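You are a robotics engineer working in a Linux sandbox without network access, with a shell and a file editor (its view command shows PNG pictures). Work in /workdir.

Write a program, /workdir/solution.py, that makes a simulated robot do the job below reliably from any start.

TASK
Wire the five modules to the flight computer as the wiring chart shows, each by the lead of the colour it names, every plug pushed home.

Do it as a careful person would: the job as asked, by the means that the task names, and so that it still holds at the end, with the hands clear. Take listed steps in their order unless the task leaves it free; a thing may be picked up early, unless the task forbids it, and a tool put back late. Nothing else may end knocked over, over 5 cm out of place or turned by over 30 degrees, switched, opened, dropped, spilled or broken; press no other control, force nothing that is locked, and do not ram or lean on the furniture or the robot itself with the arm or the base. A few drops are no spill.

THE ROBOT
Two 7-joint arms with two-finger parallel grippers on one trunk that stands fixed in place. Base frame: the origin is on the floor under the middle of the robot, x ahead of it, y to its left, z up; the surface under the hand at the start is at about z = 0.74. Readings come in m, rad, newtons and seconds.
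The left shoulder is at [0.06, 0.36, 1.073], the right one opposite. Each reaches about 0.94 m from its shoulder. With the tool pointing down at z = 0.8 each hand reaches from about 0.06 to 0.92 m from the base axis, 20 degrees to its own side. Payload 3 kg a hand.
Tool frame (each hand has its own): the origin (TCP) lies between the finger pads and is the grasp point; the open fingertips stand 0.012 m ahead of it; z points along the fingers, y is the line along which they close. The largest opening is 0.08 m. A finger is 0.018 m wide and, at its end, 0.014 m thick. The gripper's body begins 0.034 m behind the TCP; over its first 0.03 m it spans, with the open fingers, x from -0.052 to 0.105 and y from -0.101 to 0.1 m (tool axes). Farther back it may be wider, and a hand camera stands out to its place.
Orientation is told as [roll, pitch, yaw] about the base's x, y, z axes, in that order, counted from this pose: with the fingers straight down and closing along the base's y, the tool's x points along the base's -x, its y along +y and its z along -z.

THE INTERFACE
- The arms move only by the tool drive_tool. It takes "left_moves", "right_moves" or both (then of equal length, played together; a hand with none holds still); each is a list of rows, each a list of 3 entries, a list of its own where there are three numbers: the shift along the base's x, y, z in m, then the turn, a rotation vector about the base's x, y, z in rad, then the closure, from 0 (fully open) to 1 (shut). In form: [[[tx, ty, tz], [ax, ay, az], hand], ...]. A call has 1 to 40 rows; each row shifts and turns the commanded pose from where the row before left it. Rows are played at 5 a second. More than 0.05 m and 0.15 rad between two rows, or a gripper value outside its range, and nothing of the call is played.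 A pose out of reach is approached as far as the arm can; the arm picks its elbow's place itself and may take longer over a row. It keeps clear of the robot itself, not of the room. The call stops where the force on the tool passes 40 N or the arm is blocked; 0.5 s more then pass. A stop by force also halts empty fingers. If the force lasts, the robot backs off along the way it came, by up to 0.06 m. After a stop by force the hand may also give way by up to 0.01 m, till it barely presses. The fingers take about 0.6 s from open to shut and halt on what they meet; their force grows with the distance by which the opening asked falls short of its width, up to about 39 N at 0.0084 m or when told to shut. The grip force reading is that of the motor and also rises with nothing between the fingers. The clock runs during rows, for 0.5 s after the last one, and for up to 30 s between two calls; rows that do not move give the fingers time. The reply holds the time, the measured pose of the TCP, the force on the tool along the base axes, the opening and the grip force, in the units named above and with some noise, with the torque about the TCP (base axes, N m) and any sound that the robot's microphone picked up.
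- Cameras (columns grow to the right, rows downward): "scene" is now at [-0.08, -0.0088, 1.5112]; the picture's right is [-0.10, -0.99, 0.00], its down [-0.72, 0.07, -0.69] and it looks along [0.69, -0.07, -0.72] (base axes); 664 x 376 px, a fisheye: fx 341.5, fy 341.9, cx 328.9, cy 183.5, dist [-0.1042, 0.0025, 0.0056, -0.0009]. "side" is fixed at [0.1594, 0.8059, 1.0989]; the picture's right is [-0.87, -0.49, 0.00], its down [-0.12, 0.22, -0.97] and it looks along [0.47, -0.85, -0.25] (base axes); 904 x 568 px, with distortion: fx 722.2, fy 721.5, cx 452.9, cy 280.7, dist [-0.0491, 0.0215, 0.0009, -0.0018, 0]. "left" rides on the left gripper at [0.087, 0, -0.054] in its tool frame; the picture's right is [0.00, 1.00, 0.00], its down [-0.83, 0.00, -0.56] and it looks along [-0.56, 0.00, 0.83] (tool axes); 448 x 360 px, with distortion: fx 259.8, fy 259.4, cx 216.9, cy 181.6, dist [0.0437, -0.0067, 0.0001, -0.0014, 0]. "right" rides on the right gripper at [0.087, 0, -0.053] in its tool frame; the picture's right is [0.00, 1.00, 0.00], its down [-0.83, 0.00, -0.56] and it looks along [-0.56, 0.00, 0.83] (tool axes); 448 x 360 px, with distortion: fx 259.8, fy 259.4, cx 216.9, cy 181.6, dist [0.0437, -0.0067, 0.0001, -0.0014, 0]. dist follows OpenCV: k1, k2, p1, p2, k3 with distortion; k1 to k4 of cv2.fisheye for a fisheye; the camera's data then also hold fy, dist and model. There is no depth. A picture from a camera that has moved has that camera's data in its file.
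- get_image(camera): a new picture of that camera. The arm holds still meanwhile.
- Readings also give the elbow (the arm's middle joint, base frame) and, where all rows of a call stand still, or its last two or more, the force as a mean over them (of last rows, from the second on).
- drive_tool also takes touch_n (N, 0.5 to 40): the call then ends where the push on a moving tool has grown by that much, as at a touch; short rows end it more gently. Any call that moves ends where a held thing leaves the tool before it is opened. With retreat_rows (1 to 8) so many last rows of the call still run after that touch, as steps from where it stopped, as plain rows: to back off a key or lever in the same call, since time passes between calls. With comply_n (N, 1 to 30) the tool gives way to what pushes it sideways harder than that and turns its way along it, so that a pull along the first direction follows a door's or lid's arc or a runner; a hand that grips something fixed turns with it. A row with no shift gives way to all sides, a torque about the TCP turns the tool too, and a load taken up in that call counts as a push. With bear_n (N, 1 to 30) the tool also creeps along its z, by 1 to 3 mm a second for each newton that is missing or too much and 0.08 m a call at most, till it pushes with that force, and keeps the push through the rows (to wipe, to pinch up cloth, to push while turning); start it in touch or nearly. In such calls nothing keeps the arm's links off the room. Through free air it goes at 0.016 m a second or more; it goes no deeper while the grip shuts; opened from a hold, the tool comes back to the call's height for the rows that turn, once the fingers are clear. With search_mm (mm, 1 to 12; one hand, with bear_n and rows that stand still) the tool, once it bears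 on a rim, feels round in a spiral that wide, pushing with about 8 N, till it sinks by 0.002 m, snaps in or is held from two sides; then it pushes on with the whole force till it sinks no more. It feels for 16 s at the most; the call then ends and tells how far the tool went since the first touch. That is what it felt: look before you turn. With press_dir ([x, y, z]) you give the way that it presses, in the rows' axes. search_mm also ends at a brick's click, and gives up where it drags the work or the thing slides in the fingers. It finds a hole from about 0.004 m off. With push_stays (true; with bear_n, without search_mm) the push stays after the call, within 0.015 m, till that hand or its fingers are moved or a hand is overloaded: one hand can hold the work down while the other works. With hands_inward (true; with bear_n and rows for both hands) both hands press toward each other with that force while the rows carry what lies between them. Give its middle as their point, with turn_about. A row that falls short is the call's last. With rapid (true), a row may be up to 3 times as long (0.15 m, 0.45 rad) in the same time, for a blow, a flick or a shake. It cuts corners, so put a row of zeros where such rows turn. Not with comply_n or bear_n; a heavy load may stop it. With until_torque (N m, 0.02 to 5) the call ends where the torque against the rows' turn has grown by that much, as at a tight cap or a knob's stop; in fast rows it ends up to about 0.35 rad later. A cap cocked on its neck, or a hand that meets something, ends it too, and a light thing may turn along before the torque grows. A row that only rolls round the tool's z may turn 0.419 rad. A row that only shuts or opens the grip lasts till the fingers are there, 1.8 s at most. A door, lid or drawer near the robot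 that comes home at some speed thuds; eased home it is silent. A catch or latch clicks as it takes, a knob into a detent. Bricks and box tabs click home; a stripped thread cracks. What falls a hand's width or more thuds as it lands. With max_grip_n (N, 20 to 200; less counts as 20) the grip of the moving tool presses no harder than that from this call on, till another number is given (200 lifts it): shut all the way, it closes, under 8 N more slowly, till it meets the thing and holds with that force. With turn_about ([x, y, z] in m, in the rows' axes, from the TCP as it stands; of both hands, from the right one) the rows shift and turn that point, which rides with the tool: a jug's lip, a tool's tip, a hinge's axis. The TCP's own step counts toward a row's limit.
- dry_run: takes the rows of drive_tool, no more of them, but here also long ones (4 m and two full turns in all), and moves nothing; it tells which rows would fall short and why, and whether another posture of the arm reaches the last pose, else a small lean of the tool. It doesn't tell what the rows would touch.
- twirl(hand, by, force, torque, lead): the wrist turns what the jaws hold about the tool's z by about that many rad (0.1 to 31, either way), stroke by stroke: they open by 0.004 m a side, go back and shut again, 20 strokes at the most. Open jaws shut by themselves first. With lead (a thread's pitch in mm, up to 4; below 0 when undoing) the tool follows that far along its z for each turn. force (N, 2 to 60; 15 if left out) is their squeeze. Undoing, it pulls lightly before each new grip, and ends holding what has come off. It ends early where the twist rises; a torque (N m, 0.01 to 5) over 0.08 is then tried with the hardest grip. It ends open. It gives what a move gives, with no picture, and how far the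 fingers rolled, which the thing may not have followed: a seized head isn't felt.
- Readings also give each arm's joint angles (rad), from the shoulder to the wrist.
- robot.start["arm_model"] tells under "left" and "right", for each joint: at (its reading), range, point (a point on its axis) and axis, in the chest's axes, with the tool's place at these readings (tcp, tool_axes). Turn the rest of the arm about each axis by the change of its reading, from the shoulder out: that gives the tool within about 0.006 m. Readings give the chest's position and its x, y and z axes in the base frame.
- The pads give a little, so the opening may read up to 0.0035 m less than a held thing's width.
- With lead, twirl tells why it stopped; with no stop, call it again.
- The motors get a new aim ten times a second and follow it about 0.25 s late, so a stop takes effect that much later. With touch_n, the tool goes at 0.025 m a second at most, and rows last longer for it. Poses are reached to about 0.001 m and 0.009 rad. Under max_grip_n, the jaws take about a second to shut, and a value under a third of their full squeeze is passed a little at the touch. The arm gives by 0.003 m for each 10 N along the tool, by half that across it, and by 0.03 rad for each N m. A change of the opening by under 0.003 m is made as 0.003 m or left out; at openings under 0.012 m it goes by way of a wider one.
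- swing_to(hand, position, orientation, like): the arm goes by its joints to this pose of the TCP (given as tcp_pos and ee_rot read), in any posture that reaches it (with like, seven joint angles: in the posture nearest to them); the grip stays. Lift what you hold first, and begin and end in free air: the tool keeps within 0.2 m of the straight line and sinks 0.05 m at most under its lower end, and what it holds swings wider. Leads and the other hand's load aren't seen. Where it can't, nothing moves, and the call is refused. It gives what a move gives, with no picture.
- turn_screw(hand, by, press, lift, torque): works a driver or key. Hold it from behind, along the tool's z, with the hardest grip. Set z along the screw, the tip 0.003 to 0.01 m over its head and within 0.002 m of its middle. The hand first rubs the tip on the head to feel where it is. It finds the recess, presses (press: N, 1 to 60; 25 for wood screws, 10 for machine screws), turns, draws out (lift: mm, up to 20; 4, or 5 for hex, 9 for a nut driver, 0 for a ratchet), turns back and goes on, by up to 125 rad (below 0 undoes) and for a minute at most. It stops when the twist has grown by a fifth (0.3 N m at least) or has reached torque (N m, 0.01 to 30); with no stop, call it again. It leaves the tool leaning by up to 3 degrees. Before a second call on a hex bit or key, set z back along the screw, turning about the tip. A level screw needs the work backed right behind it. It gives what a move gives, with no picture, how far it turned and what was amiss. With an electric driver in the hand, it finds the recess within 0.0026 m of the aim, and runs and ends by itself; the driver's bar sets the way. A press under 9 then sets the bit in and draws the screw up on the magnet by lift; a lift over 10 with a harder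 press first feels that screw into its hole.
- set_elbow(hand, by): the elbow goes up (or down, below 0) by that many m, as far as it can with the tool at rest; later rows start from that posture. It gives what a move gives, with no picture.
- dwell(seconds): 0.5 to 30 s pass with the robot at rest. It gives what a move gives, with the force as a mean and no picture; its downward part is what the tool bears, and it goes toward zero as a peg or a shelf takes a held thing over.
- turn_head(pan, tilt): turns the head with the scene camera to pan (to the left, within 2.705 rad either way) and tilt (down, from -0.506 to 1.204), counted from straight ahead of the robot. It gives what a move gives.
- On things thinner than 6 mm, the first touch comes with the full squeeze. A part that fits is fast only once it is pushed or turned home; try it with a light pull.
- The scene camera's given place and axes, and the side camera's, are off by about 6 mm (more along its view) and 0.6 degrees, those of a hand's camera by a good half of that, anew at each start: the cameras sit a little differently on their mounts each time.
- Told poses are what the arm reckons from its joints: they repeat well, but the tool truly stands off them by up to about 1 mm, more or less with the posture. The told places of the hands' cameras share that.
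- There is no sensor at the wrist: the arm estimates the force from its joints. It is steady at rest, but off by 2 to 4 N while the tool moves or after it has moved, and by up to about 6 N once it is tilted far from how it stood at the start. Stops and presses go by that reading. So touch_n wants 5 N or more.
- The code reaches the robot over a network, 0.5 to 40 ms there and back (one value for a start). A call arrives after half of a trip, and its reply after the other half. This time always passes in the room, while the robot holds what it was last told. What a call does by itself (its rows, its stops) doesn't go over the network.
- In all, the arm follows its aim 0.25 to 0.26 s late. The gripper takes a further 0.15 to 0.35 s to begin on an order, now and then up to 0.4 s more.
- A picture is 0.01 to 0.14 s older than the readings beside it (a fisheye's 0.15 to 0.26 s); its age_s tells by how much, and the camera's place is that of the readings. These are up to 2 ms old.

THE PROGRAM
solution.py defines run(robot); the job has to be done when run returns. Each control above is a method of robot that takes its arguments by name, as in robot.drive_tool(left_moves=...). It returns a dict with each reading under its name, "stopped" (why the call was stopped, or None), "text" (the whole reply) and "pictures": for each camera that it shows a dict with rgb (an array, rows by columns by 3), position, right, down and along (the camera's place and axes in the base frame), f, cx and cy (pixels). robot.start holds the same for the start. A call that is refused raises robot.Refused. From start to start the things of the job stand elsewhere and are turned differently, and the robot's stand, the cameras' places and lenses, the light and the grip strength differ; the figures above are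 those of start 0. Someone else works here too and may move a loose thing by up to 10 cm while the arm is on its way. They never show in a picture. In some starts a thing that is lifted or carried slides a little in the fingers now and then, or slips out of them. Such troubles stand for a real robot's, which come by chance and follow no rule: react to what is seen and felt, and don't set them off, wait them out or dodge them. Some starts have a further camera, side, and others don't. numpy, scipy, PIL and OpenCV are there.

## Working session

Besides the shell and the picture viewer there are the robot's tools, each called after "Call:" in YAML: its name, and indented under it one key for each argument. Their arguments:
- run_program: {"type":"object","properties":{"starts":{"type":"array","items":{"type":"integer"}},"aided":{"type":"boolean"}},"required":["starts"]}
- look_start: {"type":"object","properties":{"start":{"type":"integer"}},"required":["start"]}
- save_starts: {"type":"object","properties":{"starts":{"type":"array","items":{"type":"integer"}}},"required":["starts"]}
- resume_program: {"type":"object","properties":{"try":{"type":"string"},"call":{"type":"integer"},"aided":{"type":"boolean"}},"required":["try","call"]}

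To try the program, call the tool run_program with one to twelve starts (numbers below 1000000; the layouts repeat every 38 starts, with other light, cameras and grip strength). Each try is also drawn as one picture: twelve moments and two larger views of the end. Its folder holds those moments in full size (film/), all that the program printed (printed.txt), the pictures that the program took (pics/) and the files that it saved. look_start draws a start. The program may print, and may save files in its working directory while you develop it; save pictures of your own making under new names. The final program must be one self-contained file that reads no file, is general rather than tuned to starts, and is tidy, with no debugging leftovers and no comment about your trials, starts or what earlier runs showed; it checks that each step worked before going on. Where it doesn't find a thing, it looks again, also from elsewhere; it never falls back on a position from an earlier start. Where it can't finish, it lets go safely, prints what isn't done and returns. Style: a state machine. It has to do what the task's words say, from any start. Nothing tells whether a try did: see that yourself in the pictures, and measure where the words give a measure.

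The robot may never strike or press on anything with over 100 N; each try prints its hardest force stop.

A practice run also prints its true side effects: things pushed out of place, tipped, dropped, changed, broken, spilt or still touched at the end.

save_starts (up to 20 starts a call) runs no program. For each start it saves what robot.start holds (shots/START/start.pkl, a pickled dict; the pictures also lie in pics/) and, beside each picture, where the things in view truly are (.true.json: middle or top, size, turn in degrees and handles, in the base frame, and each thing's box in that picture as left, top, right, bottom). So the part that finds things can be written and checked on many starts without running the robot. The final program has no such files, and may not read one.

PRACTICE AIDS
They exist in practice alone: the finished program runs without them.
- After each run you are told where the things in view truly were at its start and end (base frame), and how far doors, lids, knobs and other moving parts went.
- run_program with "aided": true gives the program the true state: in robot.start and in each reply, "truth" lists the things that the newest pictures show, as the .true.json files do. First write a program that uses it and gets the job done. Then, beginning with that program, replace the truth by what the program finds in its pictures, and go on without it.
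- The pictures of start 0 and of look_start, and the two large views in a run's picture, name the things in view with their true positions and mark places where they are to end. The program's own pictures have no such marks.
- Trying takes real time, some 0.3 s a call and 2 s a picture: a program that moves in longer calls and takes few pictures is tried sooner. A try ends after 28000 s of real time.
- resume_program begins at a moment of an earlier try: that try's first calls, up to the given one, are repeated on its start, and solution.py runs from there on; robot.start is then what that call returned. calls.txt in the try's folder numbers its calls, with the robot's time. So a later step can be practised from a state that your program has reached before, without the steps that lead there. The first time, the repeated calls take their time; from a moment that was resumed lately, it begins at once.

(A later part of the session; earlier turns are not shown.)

View /workdir/runs/056_start108/film.png

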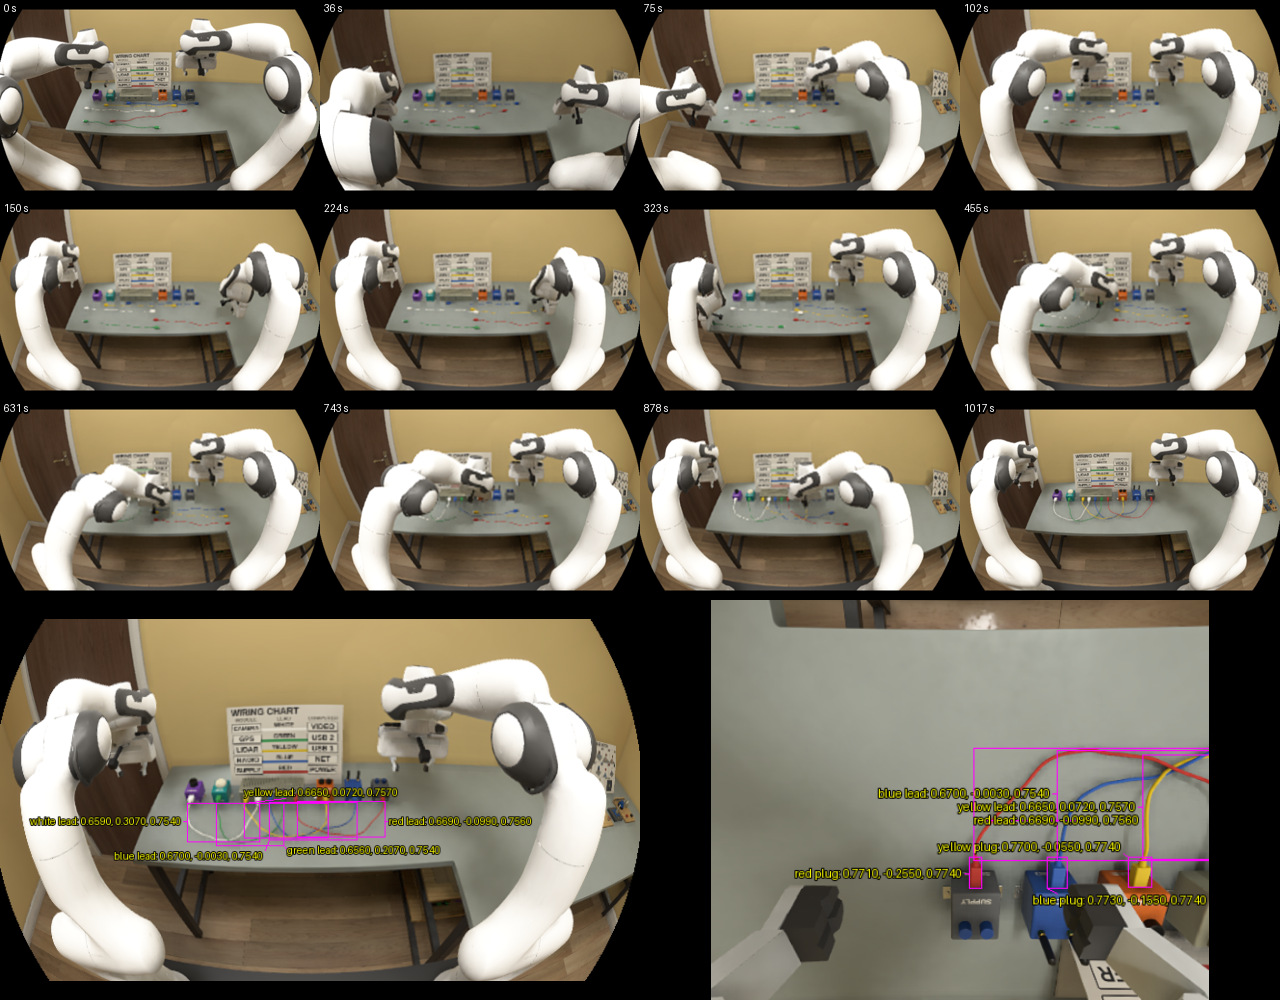

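```bash
cd /workdir && cat > endview.py <<'EOF'
import sys,glob,cv2,numpy as np
F=sorted(glob.glob(f'/workdir/runs/{sys.argv[1]}/pics/*.png'),key=lambda f:int(f.split('/')[-1].split('_')[0]))[-10:]
I=[cv2.resize(cv2.imread(f)[40:260,74:374],None,fx=.9,fy=.9) for f in F]
cv2.imwrite('/workdir/v/end.png',np.vstack([np.hstack(I[:5]),np.hstack(I[5:])]))
EOF
python3 endview.py 056_start108
```

```text
(no output)
```

View /workdir/v/end.png

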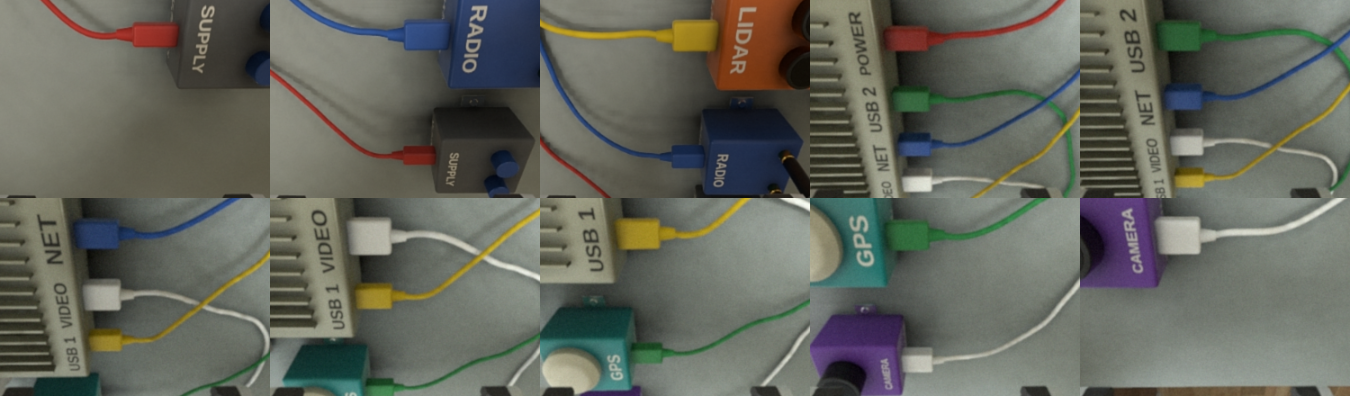

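Call:
run_program:
  starts: [84,85,86,87,90,91,92,94,95,102,104,127]

```text
start 84: the program ran to its end; ended at 1269 s after 656 calls; force stops 1, the hardest at 40 N; side effects: none; picture: runs/057_start84/film.png
truly, at the start (base frame, m): white lead middle [0.595, 0.142, 0.743]; white plug middle [0.546, 0.377, 0.746], turned 12.0 degrees; white plug middle [0.643, -0.094, 0.746], turned -168.0 degrees; green lead middle [0.486, 0.046, 0.744]; green plug middle [0.522, 0.283, 0.746], turned -11.0 degrees; green plug middle [0.423, -0.184, 0.746], turned 164.0 degrees; yellow lead middle [0.56, -0.026, 0.743]; yellow plug middle [0.6, 0.211, 0.748], turned -11.0 degrees; yellow plug middle [0.527, -0.265, 0.746], turned 171.0 degrees; blue lead middle [0.578, -0.151, 0.743]; blue plug middle [0.561, 0.091, 0.747], turned 3.0 degrees; blue plug middle [0.581, -0.393, 0.747], turned 178.0 degrees; red lead middle [0.457, -0.031, 0.743]; red plug middle [0.433, 0.207, 0.746], turned 1.0 degrees; red plug middle [0.481, -0.266, 0.746], turned 172.0 degrees; wiring chart middle [0.852, -0.02, 0.885], turned -89.0 degrees
truly, at the end (base frame, m): white lead middle [0.56, 0.207, 0.754]; white plug middle [0.67, 0.335, 0.774], turned -90.0 degrees; white plug middle [0.67, 0.079, 0.773], turned -90.0 degrees; green lead middle [0.556, 0.107, 0.754]; green plug middle [0.67, 0.225, 0.774], turned -90.0 degrees; green plug middle [0.67, -0.009, 0.774], turned -90.0 degrees; yellow lead middle [0.562, -0.02, 0.755]; yellow plug middle [0.67, 0.123, 0.774], turned -88.0 degrees; yellow plug middle [0.67, -0.154, 0.775], turned -90.0 degrees; blue lead middle [0.568, -0.118, 0.754]; blue plug middle [0.672, 0.035, 0.774], turned -90.0 degrees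; blue plug middle [0.673, -0.255, 0.774], turned -90.0 degrees; red lead middle [0.569, -0.2, 0.756]; red plug middle [0.671, -0.053, 0.774], turned -90.0 degrees; red plug middle [0.671, -0.355, 0.774], turned -90.0 degrees
push_home: something is in the way before the socket
All five modules are wired.

start 85: the program ran to its end; ended at 1153 s after 582 calls; force stops 0; side effects: none; picture: runs/057_start85/film.png
truly, at the start (base frame, m): white lead middle [0.567, 0.11, 0.743]; white plug middle [0.583, 0.35, 0.746], turned -7.0 degrees; white plug middle [0.551, -0.129, 0.746], turned 170.0 degrees; green lead middle [0.421, 0.022, 0.743]; green plug middle [0.428, 0.262, 0.746], turned -2.0 degrees; green plug middle [0.414, -0.219, 0.746], turned 178.0 degrees; yellow lead middle [0.497, 0.026, 0.743]; yellow plug middle [0.48, 0.266, 0.746], turned 4.0 degrees; yellow plug middle [0.515, -0.214, 0.746], turned -175.0 degrees; blue lead middle [0.534, -0.091, 0.744]; blue plug middle [0.551, 0.141, 0.747], turned 17.0 degrees; blue plug middle [0.492, -0.329, 0.747], turned 174.0 degrees; red lead middle [0.517, -0.213, 0.744]; red plug middle [0.402, -0.013, 0.746], turned 47.0 degrees; red plug middle [0.552, -0.446, 0.746], turned -177.0 degrees; wiring chart middle [0.804, -0.001, 0.885], turned -91.0 degrees
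truly, at the end (base frame, m): white lead middle [0.509, 0.209, 0.756]; white plug middle [0.62, 0.335, 0.775], turned -90.0 degrees; white plug middle [0.62, 0.079, 0.774], turned -91.0 degrees; green lead middle [0.513, 0.088, 0.754]; green plug middle [0.621, 0.225, 0.774], turned -90.0 degrees; green plug middle [0.62, -0.01, 0.774], turned -88.0 degrees; yellow lead middle [0.512, -0.016, 0.757]; yellow plug middle [0.62, 0.123, 0.774], turned -89.0 degrees; yellow plug middle [0.62, -0.155, 0.775], turned -91.0 degrees; blue lead middle [0.516, -0.111, 0.754]; blue plug middle [0.622, 0.035, 0.774], turned -90.0 degrees; blue plug middle [0.623, -0.255, 0.774], turned -90.0 degrees; red lead middle [0.545, -0.172, 0.755]; red plug middle [0.621, -0.053, 0.774], turned -90.0 degrees; red plug middle [0.621, -0.355, 0.774], turned 177.0 degrees
push_home: the red plug did not go home
All five modules are wired.

start 86: the program ran to its end; ended at 1158 s after 579 calls; force stops 0; side effects: none; picture: runs/057_start86/film.png
truly, at the start (base frame, m): white lead middle [0.705, 0.072, 0.743]; white plug middle [0.729, 0.311, 0.746], turned -6.0 degrees; white plug middle [0.682, -0.168, 0.746], turned 174.0 degrees; green lead middle [0.599, -0.019, 0.743]; green plug middle [0.64, 0.218, 0.746], turned -10.0 degrees; green plug middle [0.557, -0.256, 0.746], turned 170.0 degrees; yellow lead middle [0.672, -0.076, 0.743]; yellow plug middle [0.69, 0.163, 0.746], turned -4.0 degrees; yellow plug middle [0.656, -0.316, 0.746], turned 176.0 degrees; blue lead middle [0.736, -0.07, 0.743]; blue plug middle [0.745, 0.172, 0.747], turned -2.0 degrees; blue plug middle [0.726, -0.312, 0.747], turned 178.0 degrees; red lead middle [0.627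, -0.136, 0.743]; red plug middle [0.651, 0.104, 0.746], turned -6.0 degrees; red plug middle [0.603, -0.375, 0.746], turned 174.0 degrees
truly, at the end (base frame, m): white lead middle [0.66, 0.156, 0.754]; white plug middle [0.77, 0.285, 0.774], turned -90.0 degrees; white plug middle [0.77, 0.029, 0.774], turned -90.0 degrees; green lead middle [0.656, 0.06, 0.754]; green plug middle [0.77, 0.175, 0.774], turned -90.0 degrees; green plug middle [0.77, -0.059, 0.774], turned -90.0 degrees; yellow lead middle [0.663, -0.067, 0.757]; yellow plug middle [0.77, 0.073, 0.774], turned -89.0 degrees; yellow plug middle [0.771, -0.205, 0.774], turned -90.0 degrees; blue lead middle [0.668, -0.157, 0.754]; blue plug middle [0.773, -0.014, 0.774], turned -90.0 degrees; blue plug middle [0.773, -0.305, 0.774], turned -90.0 degrees; red lead middle [0.669, -0.25, 0.755]; red plug middle [0.771, -0.103, 0.774], turned -90.0 degrees; red plug middle [0.771, -0.405, 0.774], turned -90.0 degrees
push_home: the blue plug did not go home
push_home: the blue plug did not go home
All five modules are wired.

start 87: the program ran to its end; ended at 1104 s after 558 calls; force stops 0; side effects: none; picture: runs/057_start87/film.png
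truly, at the start (base frame, m): white lead middle [0.726, 0.262, 0.743]; white plug middle [0.764, 0.495, 0.746], turned -13.0 degrees; white plug middle [0.765, 0.035, 0.746], turned -156.0 degrees; green lead middle [0.56, 0.027, 0.743]; green plug middle [0.589, 0.265, 0.746], turned -7.0 degrees; green plug middle [0.531, -0.212, 0.746], turned 173.0 degrees; yellow lead middle [0.62, -0.074, 0.744]; yellow plug middle [0.672, 0.141, 0.746], turned -45.0 degrees; yellow plug middle [0.635, -0.309, 0.746], turned 172.0 degrees; blue lead middle [0.655, 0.036, 0.744]; blue plug middle [0.676, 0.273, 0.747], turned -20.0 degrees; blue plug middle [0.664, -0.204, 0.747], turned 177.0 degrees; red lead middle [0.589, 0.014, 0.745]; red plug middle [0.613, 0.245, 0.747], turned -28.0 degrees; red plug middle [0.573, -0.223, 0.746], turned 165.0 degrees
truly, at the end (base frame, m): white lead middle [0.66, 0.257, 0.755]; white plug middle [0.77, 0.385, 0.775], turned -90.0 degrees; white plug middle [0.77, 0.129, 0.774], turned -90.0 degrees; green lead middle [0.656, 0.156, 0.754]; green plug middle [0.77, 0.041, 0.774], turned -90.0 degrees; yellow lead middle [0.665, 0.022, 0.757]; yellow plug middle [0.77, 0.173, 0.774], turned -90.0 degrees; yellow plug middle [0.77, -0.105, 0.775], turned -90.0 degrees; blue lead middle [0.669, -0.053, 0.754]; blue plug middle [0.772, 0.085, 0.774], turned -90.0 degrees; blue plug middle [0.772, -0.205, 0.774], turned -90.0 degrees; red lead middle [0.669, -0.161, 0.756]; red plug middle [0.771, -0.305, 0.774], turned -90.0 degrees
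All five modules are wired.

start 90: the program ran to its end; ended at 1051 s after 530 calls; force stops 0; side effects: none; picture: runs/057_start90/film.png
truly, at the start (base frame, m): white lead middle [0.573, 0.135, 0.743]; white plug middle [0.58, 0.375, 0.746], turned -1.0 degrees; white plug middle [0.55, -0.104, 0.746], turned 171.0 degrees; green lead middle [0.467, 0.052, 0.743]; green plug middle [0.486, 0.292, 0.746], turned -5.0 degrees; green plug middle [0.448, -0.188, 0.746], turned 175.0 degrees; yellow lead middle [0.642, 0.089, 0.743]; yellow plug middle [0.636, 0.329, 0.746], turned 2.0 degrees; yellow plug middle [0.649, -0.152, 0.746], turned -178.0 degrees; blue lead middle [0.593, 0.011, 0.743]; blue plug middle [0.604, 0.253, 0.747], turned -3.0 degrees; blue plug middle [0.58, -0.231, 0.747], turned 177.0 degrees; red lead middle [0.524, -0.084, 0.743]; red plug middle [0.499, 0.155, 0.746], turned 6.0 degrees; red plug middle [0.548, -0.324, 0.746], turned -174.0 degrees; wiring chart middle [0.855, 0.056, 0.885], turned -92.0 degrees
truly, at the end (base frame, m): white lead middle [0.559, 0.257, 0.754]; white plug middle [0.67, 0.385, 0.774], turned -90.0 degrees; white plug middle [0.67, 0.129, 0.774], turned -90.0 degrees; green lead middle [0.556, 0.158, 0.754]; green plug middle [0.67, 0.275, 0.774], turned -90.0 degrees; green plug middle [0.67, 0.042, 0.774], turned -91.0 degrees; yellow lead middle [0.562, 0.033, 0.756]; yellow plug middle [0.67, 0.173, 0.773], turned -89.0 degrees; yellow plug middle [0.67, -0.105, 0.775], turned -90.0 degrees; blue lead middle [0.566, -0.064, 0.754]; blue plug middle [0.672, 0.085, 0.774], turned -90.0 degrees; blue plug middle [0.673, -0.205, 0.774], turned -90.0 degrees; red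 lead middle [0.569, -0.15, 0.757]; red plug middle [0.67, -0.003, 0.775], turned -90.0 degrees; red plug middle [0.671, -0.305, 0.774], turned -90.0 degrees
bring_near: the plug was held back or slipped out
All five modules are wired.

start 91: the program ran to its end; ended at 1121 s after 567 calls; force stops 0; side effects: none; picture: runs/057_start91/film.png
truly, at the start (base frame, m): white lead middle [0.731, 0.08, 0.744]; white plug middle [0.787, 0.315, 0.746], turned -14.0 degrees; white plug middle [0.66, -0.148, 0.747], turned 156.0 degrees; green lead middle [0.535, -0.028, 0.743]; green plug middle [0.533, 0.213, 0.746], turned 1.0 degrees; green plug middle [0.538, -0.268, 0.746], turned -179.0 degrees; yellow lead middle [0.626, -0.088, 0.743]; yellow plug middle [0.596, 0.15, 0.746], turned 7.0 degrees; yellow plug middle [0.657, -0.327, 0.746], turned -173.0 degrees; blue lead middle [0.676, -0.092, 0.744]; blue plug middle [0.637, 0.147, 0.747], turned 6.0 degrees; blue plug middle [0.741, -0.325, 0.747], turned -160.0 degrees; red lead middle [0.693, -0.174, 0.743]; red plug middle [0.698, 0.066, 0.746], turned -2.0 degrees; red plug middle [0.685, -0.414, 0.746], turned -179.0 degrees; wiring chart middle [0.951, -0.11, 0.885], turned -90.0 degrees
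truly, at the end (base frame, m): white lead middle [0.659, 0.106, 0.755]; white plug middle [0.77, 0.235, 0.775], turned -89.0 degrees; white plug middle [0.77, -0.021, 0.774], turned -90.0 degrees; green lead middle [0.656, 0.007, 0.754]; green plug middle [0.77, 0.125, 0.774], turned -90.0 degrees; green plug middle [0.77, -0.108, 0.774], turned -90.0 degrees; yellow lead middle [0.663, -0.115, 0.757]; yellow plug middle [0.77, 0.023, 0.774], turned -90.0 degrees; yellow plug middle [0.771, -0.254, 0.774], turned -90.0 degrees; blue lead middle [0.666, -0.213, 0.756]; blue plug middle [0.773, -0.064, 0.774], turned -90.0 degrees; blue plug middle [0.773, -0.355, 0.774], turned -90.0 degrees; red lead middle [0.669, -0.302, 0.755]; red plug middle [0.771, -0.153, 0.774], turned -90.0 degrees; red plug middle [0.771, -0.455, 0.774], turned -90.0 degrees
All five modules are wired.

start 92: the program ran to its end; ended at 1120 s after 573 calls; force stops 0; side effects: none; picture: runs/057_start92/film.png
truly, at the start (base frame, m): white lead middle [0.626, 0.012, 0.743]; white plug middle [0.607, 0.252, 0.746], turned 6.0 degrees; white plug middle [0.643, -0.228, 0.75], turned -174.0 degrees; green lead middle [0.554, -0.024, 0.743]; green plug middle [0.525, 0.213, 0.746], turned 4.0 degrees; green plug middle [0.579, -0.261, 0.746], turned -175.0 degrees; yellow lead middle [0.553, -0.109, 0.744]; yellow plug middle [0.616, 0.117, 0.75], turned -32.0 degrees; yellow plug middle [0.551, -0.348, 0.746], turned 179.0 degrees; blue lead middle [0.649, -0.123, 0.743]; blue plug middle [0.655, 0.119, 0.747], turned -2.0 degrees; blue plug middle [0.642, -0.366, 0.747], turned 178.0 degrees; red lead middle [0.466, -0.075, 0.743]; red plug middle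 [0.479, 0.165, 0.746], turned -3.0 degrees; red plug middle [0.453, -0.316, 0.746], turned 177.0 degrees; wiring chart middle [0.851, -0.06, 0.885], turned -90.0 degrees
truly, at the end (base frame, m): white lead middle [0.559, 0.159, 0.754]; white plug middle [0.67, 0.285, 0.774], turned -90.0 degrees; white plug middle [0.67, 0.03, 0.774], turned -91.0 degrees; green lead middle [0.558, 0.053, 0.755]; green plug middle [0.67, 0.175, 0.774], turned -90.0 degrees; green plug middle [0.67, -0.059, 0.774], turned -90.0 degrees; yellow lead middle [0.563, -0.066, 0.756]; yellow plug middle [0.67, 0.073, 0.774], turned -90.0 degrees; yellow plug middle [0.67, -0.205, 0.775], turned -90.0 degrees; blue lead middle [0.568, -0.169, 0.753]; blue plug middle [0.672, -0.015, 0.774], turned -90.0 degrees; blue plug middle [0.673, -0.305, 0.774], turned -90.0 degrees; red lead middle [0.569, -0.249, 0.757]; red plug middle [0.671, -0.103, 0.774], turned -90.0 degrees; red plug middle [0.671, -0.404, 0.775], turned -91.0 degrees
All five modules are wired.

start 94: the program ran to its end; ended at 1109 s after 566 calls; force stops 1, the hardest at 40 N; side effects: none; picture: runs/057_start94/film.png
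truly, at the start (base frame, m): white lead middle [0.709, 0.096, 0.743]; white plug middle [0.746, 0.334, 0.746], turned -9.0 degrees; white plug middle [0.673, -0.142, 0.746], turned 171.0 degrees; green lead middle [0.541, -0.019, 0.743]; green plug middle [0.534, 0.221, 0.746], turned 2.0 degrees; green plug middle [0.548, -0.26, 0.746], turned -178.0 degrees; yellow lead middle [0.63, -0.051, 0.743]; yellow plug middle [0.623, 0.189, 0.746], turned 2.0 degrees; yellow plug middle [0.637, -0.291, 0.746], turned -178.0 degrees; blue lead middle [0.755, -0.069, 0.743]; blue plug middle [0.754, 0.173, 0.747], turned 0.0 degrees; blue plug middle [0.757, -0.312, 0.747], turned -180.0 degrees; red lead middle [0.575, -0.129, 0.743]; red plug middle [0.585, 0.111, 0.746], turned -2.0 degrees; red plug middle [0.565, -0.37, 0.746], turned 178.0 degrees; wiring chart middle [0.948, -0.053, 0.885], turned -90.0 degrees
truly, at the end (base frame, m): white lead middle [0.66, 0.157, 0.754]; white plug middle [0.77, 0.286, 0.774], turned -90.0 degrees; white plug middle [0.77, 0.029, 0.774], turned -90.0 degrees; green lead middle [0.656, 0.058, 0.754]; green plug middle [0.77, 0.175, 0.774], turned -90.0 degrees; green plug middle [0.77, -0.058, 0.774], turned -90.0 degrees; yellow lead middle [0.664, -0.071, 0.756]; yellow plug middle [0.77, 0.073, 0.774], turned -90.0 degrees; yellow plug middle [0.77, -0.205, 0.775], turned -90.0 degrees; blue lead middle [0.673, -0.156, 0.754]; blue plug middle [0.772, -0.015, 0.774], turned -90.0 degrees; blue plug middle [0.773, -0.305, 0.774], turned -90.0 degrees; red lead middle [0.669, -0.25, 0.756]; red plug middle [0.771, -0.103, 0.774], turned -90.0 degrees; red plug middle [0.771, -0.405, 0.774], turned -90.0 degrees
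All five modules are wired.

start 95: the program ran to its end; ended at 1443 s after 744 calls; force stops 0; side effects: none; picture: runs/057_start95/film.png
truly, at the start (base frame, m): white lead middle [0.744, 0.05, 0.743]; white plug middle [0.754, 0.29, 0.746], turned -2.0 degrees; white plug middle [0.736, -0.191, 0.746], turned 179.0 degrees; green lead middle [0.612, 0.001, 0.743]; green plug middle [0.595, 0.241, 0.746], turned 1.0 degrees; green plug middle [0.64, -0.237, 0.746], turned -172.0 degrees; yellow lead middle [0.684, -0.09, 0.743]; yellow plug middle [0.721, 0.148, 0.746], turned -9.0 degrees; yellow plug middle [0.646, -0.327, 0.746], turned 171.0 degrees; blue lead middle [0.706, -0.255, 0.743]; blue plug middle [0.755, -0.018, 0.748], turned -14.0 degrees; blue plug middle [0.663, -0.494, 0.747], turned 169.0 degrees; red lead middle [0.594, -0.238, 0.743]; red plug middle [0.575, -0.003, 0.746], turned -9.0 degrees; red plug middle [0.626, -0.476, 0.746], turned -174.0 degrees; wiring chart middle [0.959, -0.119, 0.885], turned -89.0 degrees
truly, at the end (base frame, m): white lead middle [0.66, 0.108, 0.755]; white plug middle [0.77, 0.235, 0.774], turned -90.0 degrees; white plug middle [0.77, -0.021, 0.774], turned -90.0 degrees; green lead middle [0.656, 0.003, 0.755]; green plug middle [0.77, 0.125, 0.775], turned -90.0 degrees; green plug middle [0.77, -0.109, 0.774], turned -90.0 degrees; yellow lead middle [0.666, -0.13, 0.757]; yellow plug middle [0.77, 0.023, 0.774], turned -90.0 degrees; yellow plug middle [0.77, -0.255, 0.775], turned -90.0 degrees; blue lead middle [0.669, -0.201, 0.754]; blue plug middle [0.772, -0.065, 0.774], turned -90.0 degrees; blue plug middle [0.773, -0.355, 0.774], turned -90.0 degrees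; red lead middle [0.669, -0.3, 0.756]; red plug middle [0.771, -0.153, 0.774], turned -89.0 degrees; red plug middle [0.771, -0.455, 0.774], turned -90.0 degrees
All five modules are wired.

start 102: the program ran to its end; ended at 1167 s after 617 calls; force stops 0; side effects: none; picture: runs/057_start102/film.png
truly, at the start (base frame, m): white lead middle [0.642, 0.143, 0.744]; white plug middle [0.624, 0.383, 0.746], turned 5.0 degrees; white plug middle [0.668, -0.096, 0.747], turned -172.0 degrees; green lead middle [0.444, 0.099, 0.743]; green plug middle [0.443, 0.34, 0.746], turned 1.0 degrees; green plug middle [0.434, -0.142, 0.748], turned 175.0 degrees; yellow lead middle [0.522, 0.059, 0.743]; yellow plug middle [0.485, 0.297, 0.746], turned 9.0 degrees; yellow plug middle [0.559, -0.178, 0.746], turned -171.0 degrees; blue lead middle [0.656, -0.107, 0.743]; blue plug middle [0.657, 0.132, 0.747], turned 6.0 degrees; blue plug middle [0.655, -0.348, 0.747], turned 179.0 degrees; red lead middle [0.46, -0.043, 0.743]; red plug middle [0.49, 0.196, 0.746], turned -7.0 degrees; red plug middle [0.43, -0.282, 0.746], turned 173.0 degrees; wiring chart middle [0.851, 0.041, 0.885], turned -91.0 degrees
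truly, at the end (base frame, m): white lead middle [0.559, 0.258, 0.755]; white plug middle [0.67, 0.385, 0.774], turned -90.0 degrees; white plug middle [0.67, 0.13, 0.774], turned -91.0 degrees; green lead middle [0.556, 0.16, 0.754]; green plug middle [0.67, 0.275, 0.775], turned -90.0 degrees; green plug middle [0.67, 0.041, 0.773], turned -90.0 degrees; yellow lead middle [0.563, 0.035, 0.756]; yellow plug middle [0.67, 0.173, 0.774], turned -90.0 degrees; yellow plug middle [0.67, -0.105, 0.775], turned -90.0 degrees; blue lead middle [0.567, -0.066, 0.754]; blue plug middle [0.672, 0.085, 0.774], turned -90.0 degrees; blue plug middle [0.672, -0.205, 0.774], turned -90.0 degrees; red lead middle [0.569, -0.149, 0.756]; red plug middle [0.671, -0.003, 0.774], turned -90.0 degrees; red plug middle [0.671, -0.305, 0.774], turned -90.0 degrees
All five modules are wired.

start 104: the program ran to its end; ended at 1136 s after 573 calls; force stops 1, the hardest at 40 N; side effects: none; picture: runs/057_start104/film.png
truly, at the start (base frame, m): white lead middle [0.674, 0.035, 0.743]; white plug middle [0.657, 0.275, 0.746], turned 1.0 degrees; white plug middle [0.692, -0.204, 0.746], turned -176.0 degrees; green lead middle [0.521, 0.131, 0.743]; green plug middle [0.543, 0.371, 0.746], turned -7.0 degrees; green plug middle [0.5, -0.109, 0.746], turned 175.0 degrees; yellow lead middle [0.554, -0.02, 0.743]; yellow plug middle [0.561, 0.22, 0.746], turned -6.0 degrees; yellow plug middle [0.572, -0.259, 0.746], turned -173.0 degrees; blue lead middle [0.67, -0.147, 0.744]; blue plug middle [0.672, 0.094, 0.751], turned 3.0 degrees; blue plug middle [0.648, -0.389, 0.747], turned 168.0 degrees; red lead middle [0.648, -0.051, 0.743]; red plug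 middle [0.668, 0.189, 0.747], turned -6.0 degrees; red plug middle [0.629, -0.291, 0.746], turned 174.0 degrees
truly, at the end (base frame, m): white lead middle [0.609, 0.208, 0.755]; white plug middle [0.72, 0.335, 0.774], turned -90.0 degrees; white plug middle [0.72, 0.079, 0.774], turned -91.0 degrees; green lead middle [0.606, 0.106, 0.755]; green plug middle [0.72, 0.225, 0.774], turned -90.0 degrees; green plug middle [0.72, -0.009, 0.774], turned -90.0 degrees; yellow lead middle [0.612, -0.015, 0.757]; yellow plug middle [0.72, 0.123, 0.774], turned -89.0 degrees; yellow plug middle [0.721, -0.155, 0.774], turned -90.0 degrees; blue lead middle [0.616, -0.113, 0.754]; blue plug middle [0.722, 0.035, 0.774], turned -90.0 degrees; blue plug middle [0.723, -0.255, 0.774], turned -90.0 degrees; red lead middle [0.622, -0.194, 0.755]; red plug middle [0.721, -0.053, 0.774], turned -90.0 degrees; red plug middle [0.721, -0.355, 0.774], turned -90.0 degrees
All five modules are wired.

start 127: the program ran to its end; ended at 1297 s after 649 calls; force stops 1, the hardest at 40 N; side effects: none; picture: runs/057_start127/film.png
truly, at the start (base frame, m): white lead middle [0.577, 0.119, 0.743]; white plug middle [0.583, 0.359, 0.746], turned -1.0 degrees; white plug middle [0.553, -0.12, 0.746], turned 169.0 degrees; green lead middle [0.396, -0.09, 0.743]; green plug middle [0.405, 0.151, 0.746], turned -2.0 degrees; green plug middle [0.387, -0.33, 0.746], turned 178.0 degrees; yellow lead middle [0.516, -0.038, 0.747]; yellow plug middle [0.53, 0.202, 0.748], turned -74.0 degrees; yellow plug middle [0.473, -0.274, 0.748], turned 34.0 degrees; blue lead middle [0.575, -0.198, 0.743]; blue plug middle [0.585, 0.044, 0.747], turned -1.0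 degrees; blue plug middle [0.565, -0.44, 0.747], turned 178.0 degrees; red lead middle [0.468, -0.149, 0.743]; red plug middle [0.418, 0.086, 0.746], turned 12.0 degrees; red plug middle [0.518, -0.384, 0.746], turned -170.0 degrees; wiring chart middle [0.799, -0.067, 0.885], turned -89.0 degrees
truly, at the end (base frame, m): white lead middle [0.509, 0.156, 0.754]; white plug middle [0.62, 0.285, 0.774], turned -90.0 degrees; white plug middle [0.62, 0.029, 0.774], turned -90.0 degrees; green lead middle [0.506, 0.057, 0.754]; green plug middle [0.62, 0.175, 0.774], turned -90.0 degrees; green plug middle [0.62, -0.059, 0.774], turned -90.0 degrees; yellow lead middle [0.516, -0.081, 0.757]; yellow plug middle [0.62, 0.073, 0.774], turned -90.0 degrees; yellow plug middle [0.62, -0.205, 0.775], turned -90.0 degrees; blue lead middle [0.519, -0.152, 0.755]; blue plug middle [0.622, -0.015, 0.774], turned -90.0 degrees; blue plug middle [0.622, -0.305, 0.774], turned -90.0 degrees; red lead middle [0.518, -0.253, 0.756]; red plug middle [0.62, -0.103, 0.774], turned -89.0 degrees; red plug middle [0.621, -0.405, 0.774], turned -90.0 degrees
push_home: the yellow plug did not go home
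All five modules are wired.
```

```bash
cd /workdir && python3 endview.py 057_start87 && mv v/end.png v/end87.png && python3 endview.py 057_start85 && mv v/end.png v/end85.png && cmp solution.py solution_v9.py && cmp solution.py runs/057_start87/solution.py && cmp solution.py runs/056_start96/solution.py && echo "solution.py is the tested file"; cat runs/05[67]_*/printed.txt | sed -E 's/the (white|green|yellow|blue|red) plug/the plug/' | sort | uniq -c; for p in "did not go home|in the way" "slipped"; do grep -lE "$p" runs/05[67]_*/printed.txt | wc -l; done
```

```text
solution.py is the tested file
     24 All five modules are wired.
      1 bring_near: the plug was held back or slipped out
      1 push_home: something is in the way before the socket
     10 push_home: the plug did not go home
      3 put_down: the plug was held back or slipped out
8
4
```

View /workdir/v/end87.png

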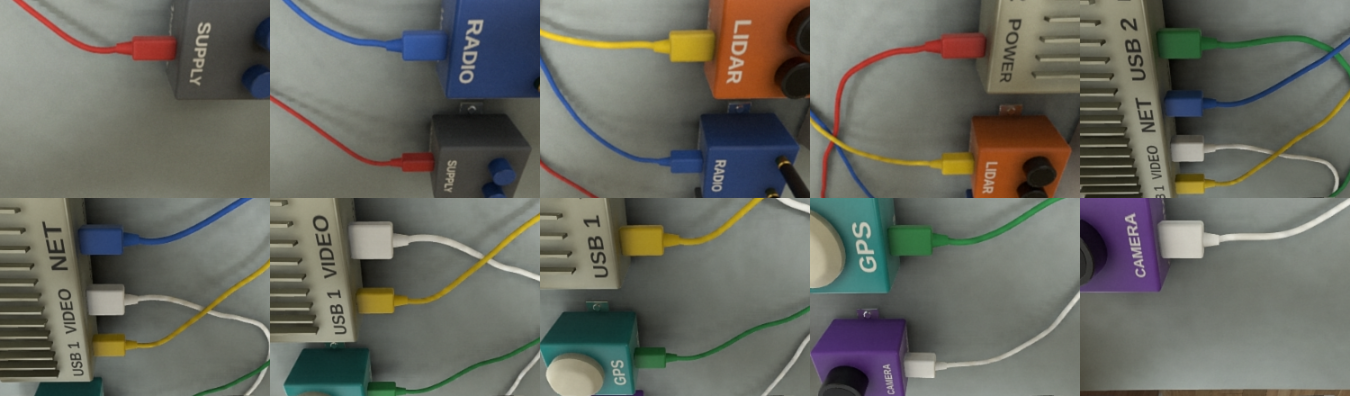

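View /workdir/v/end85.png

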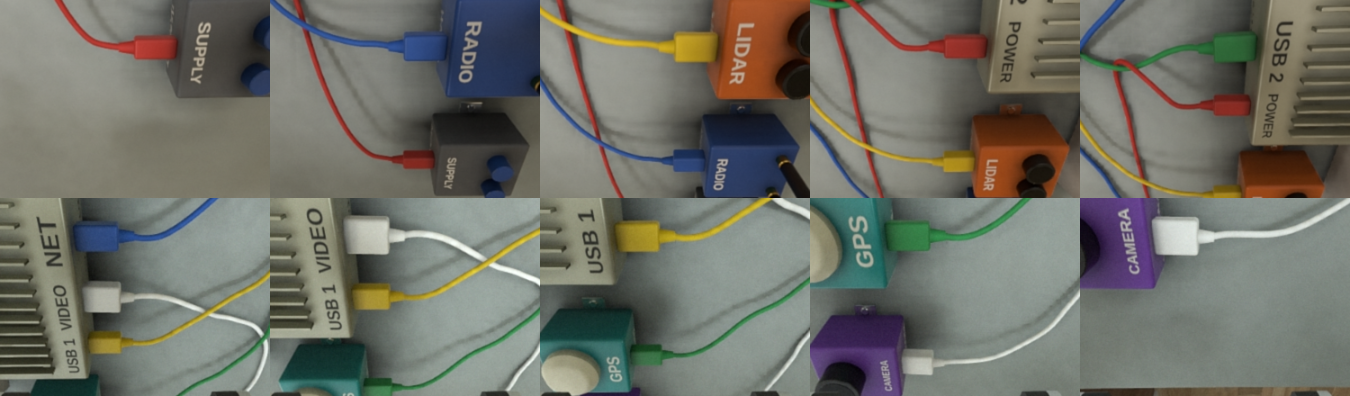

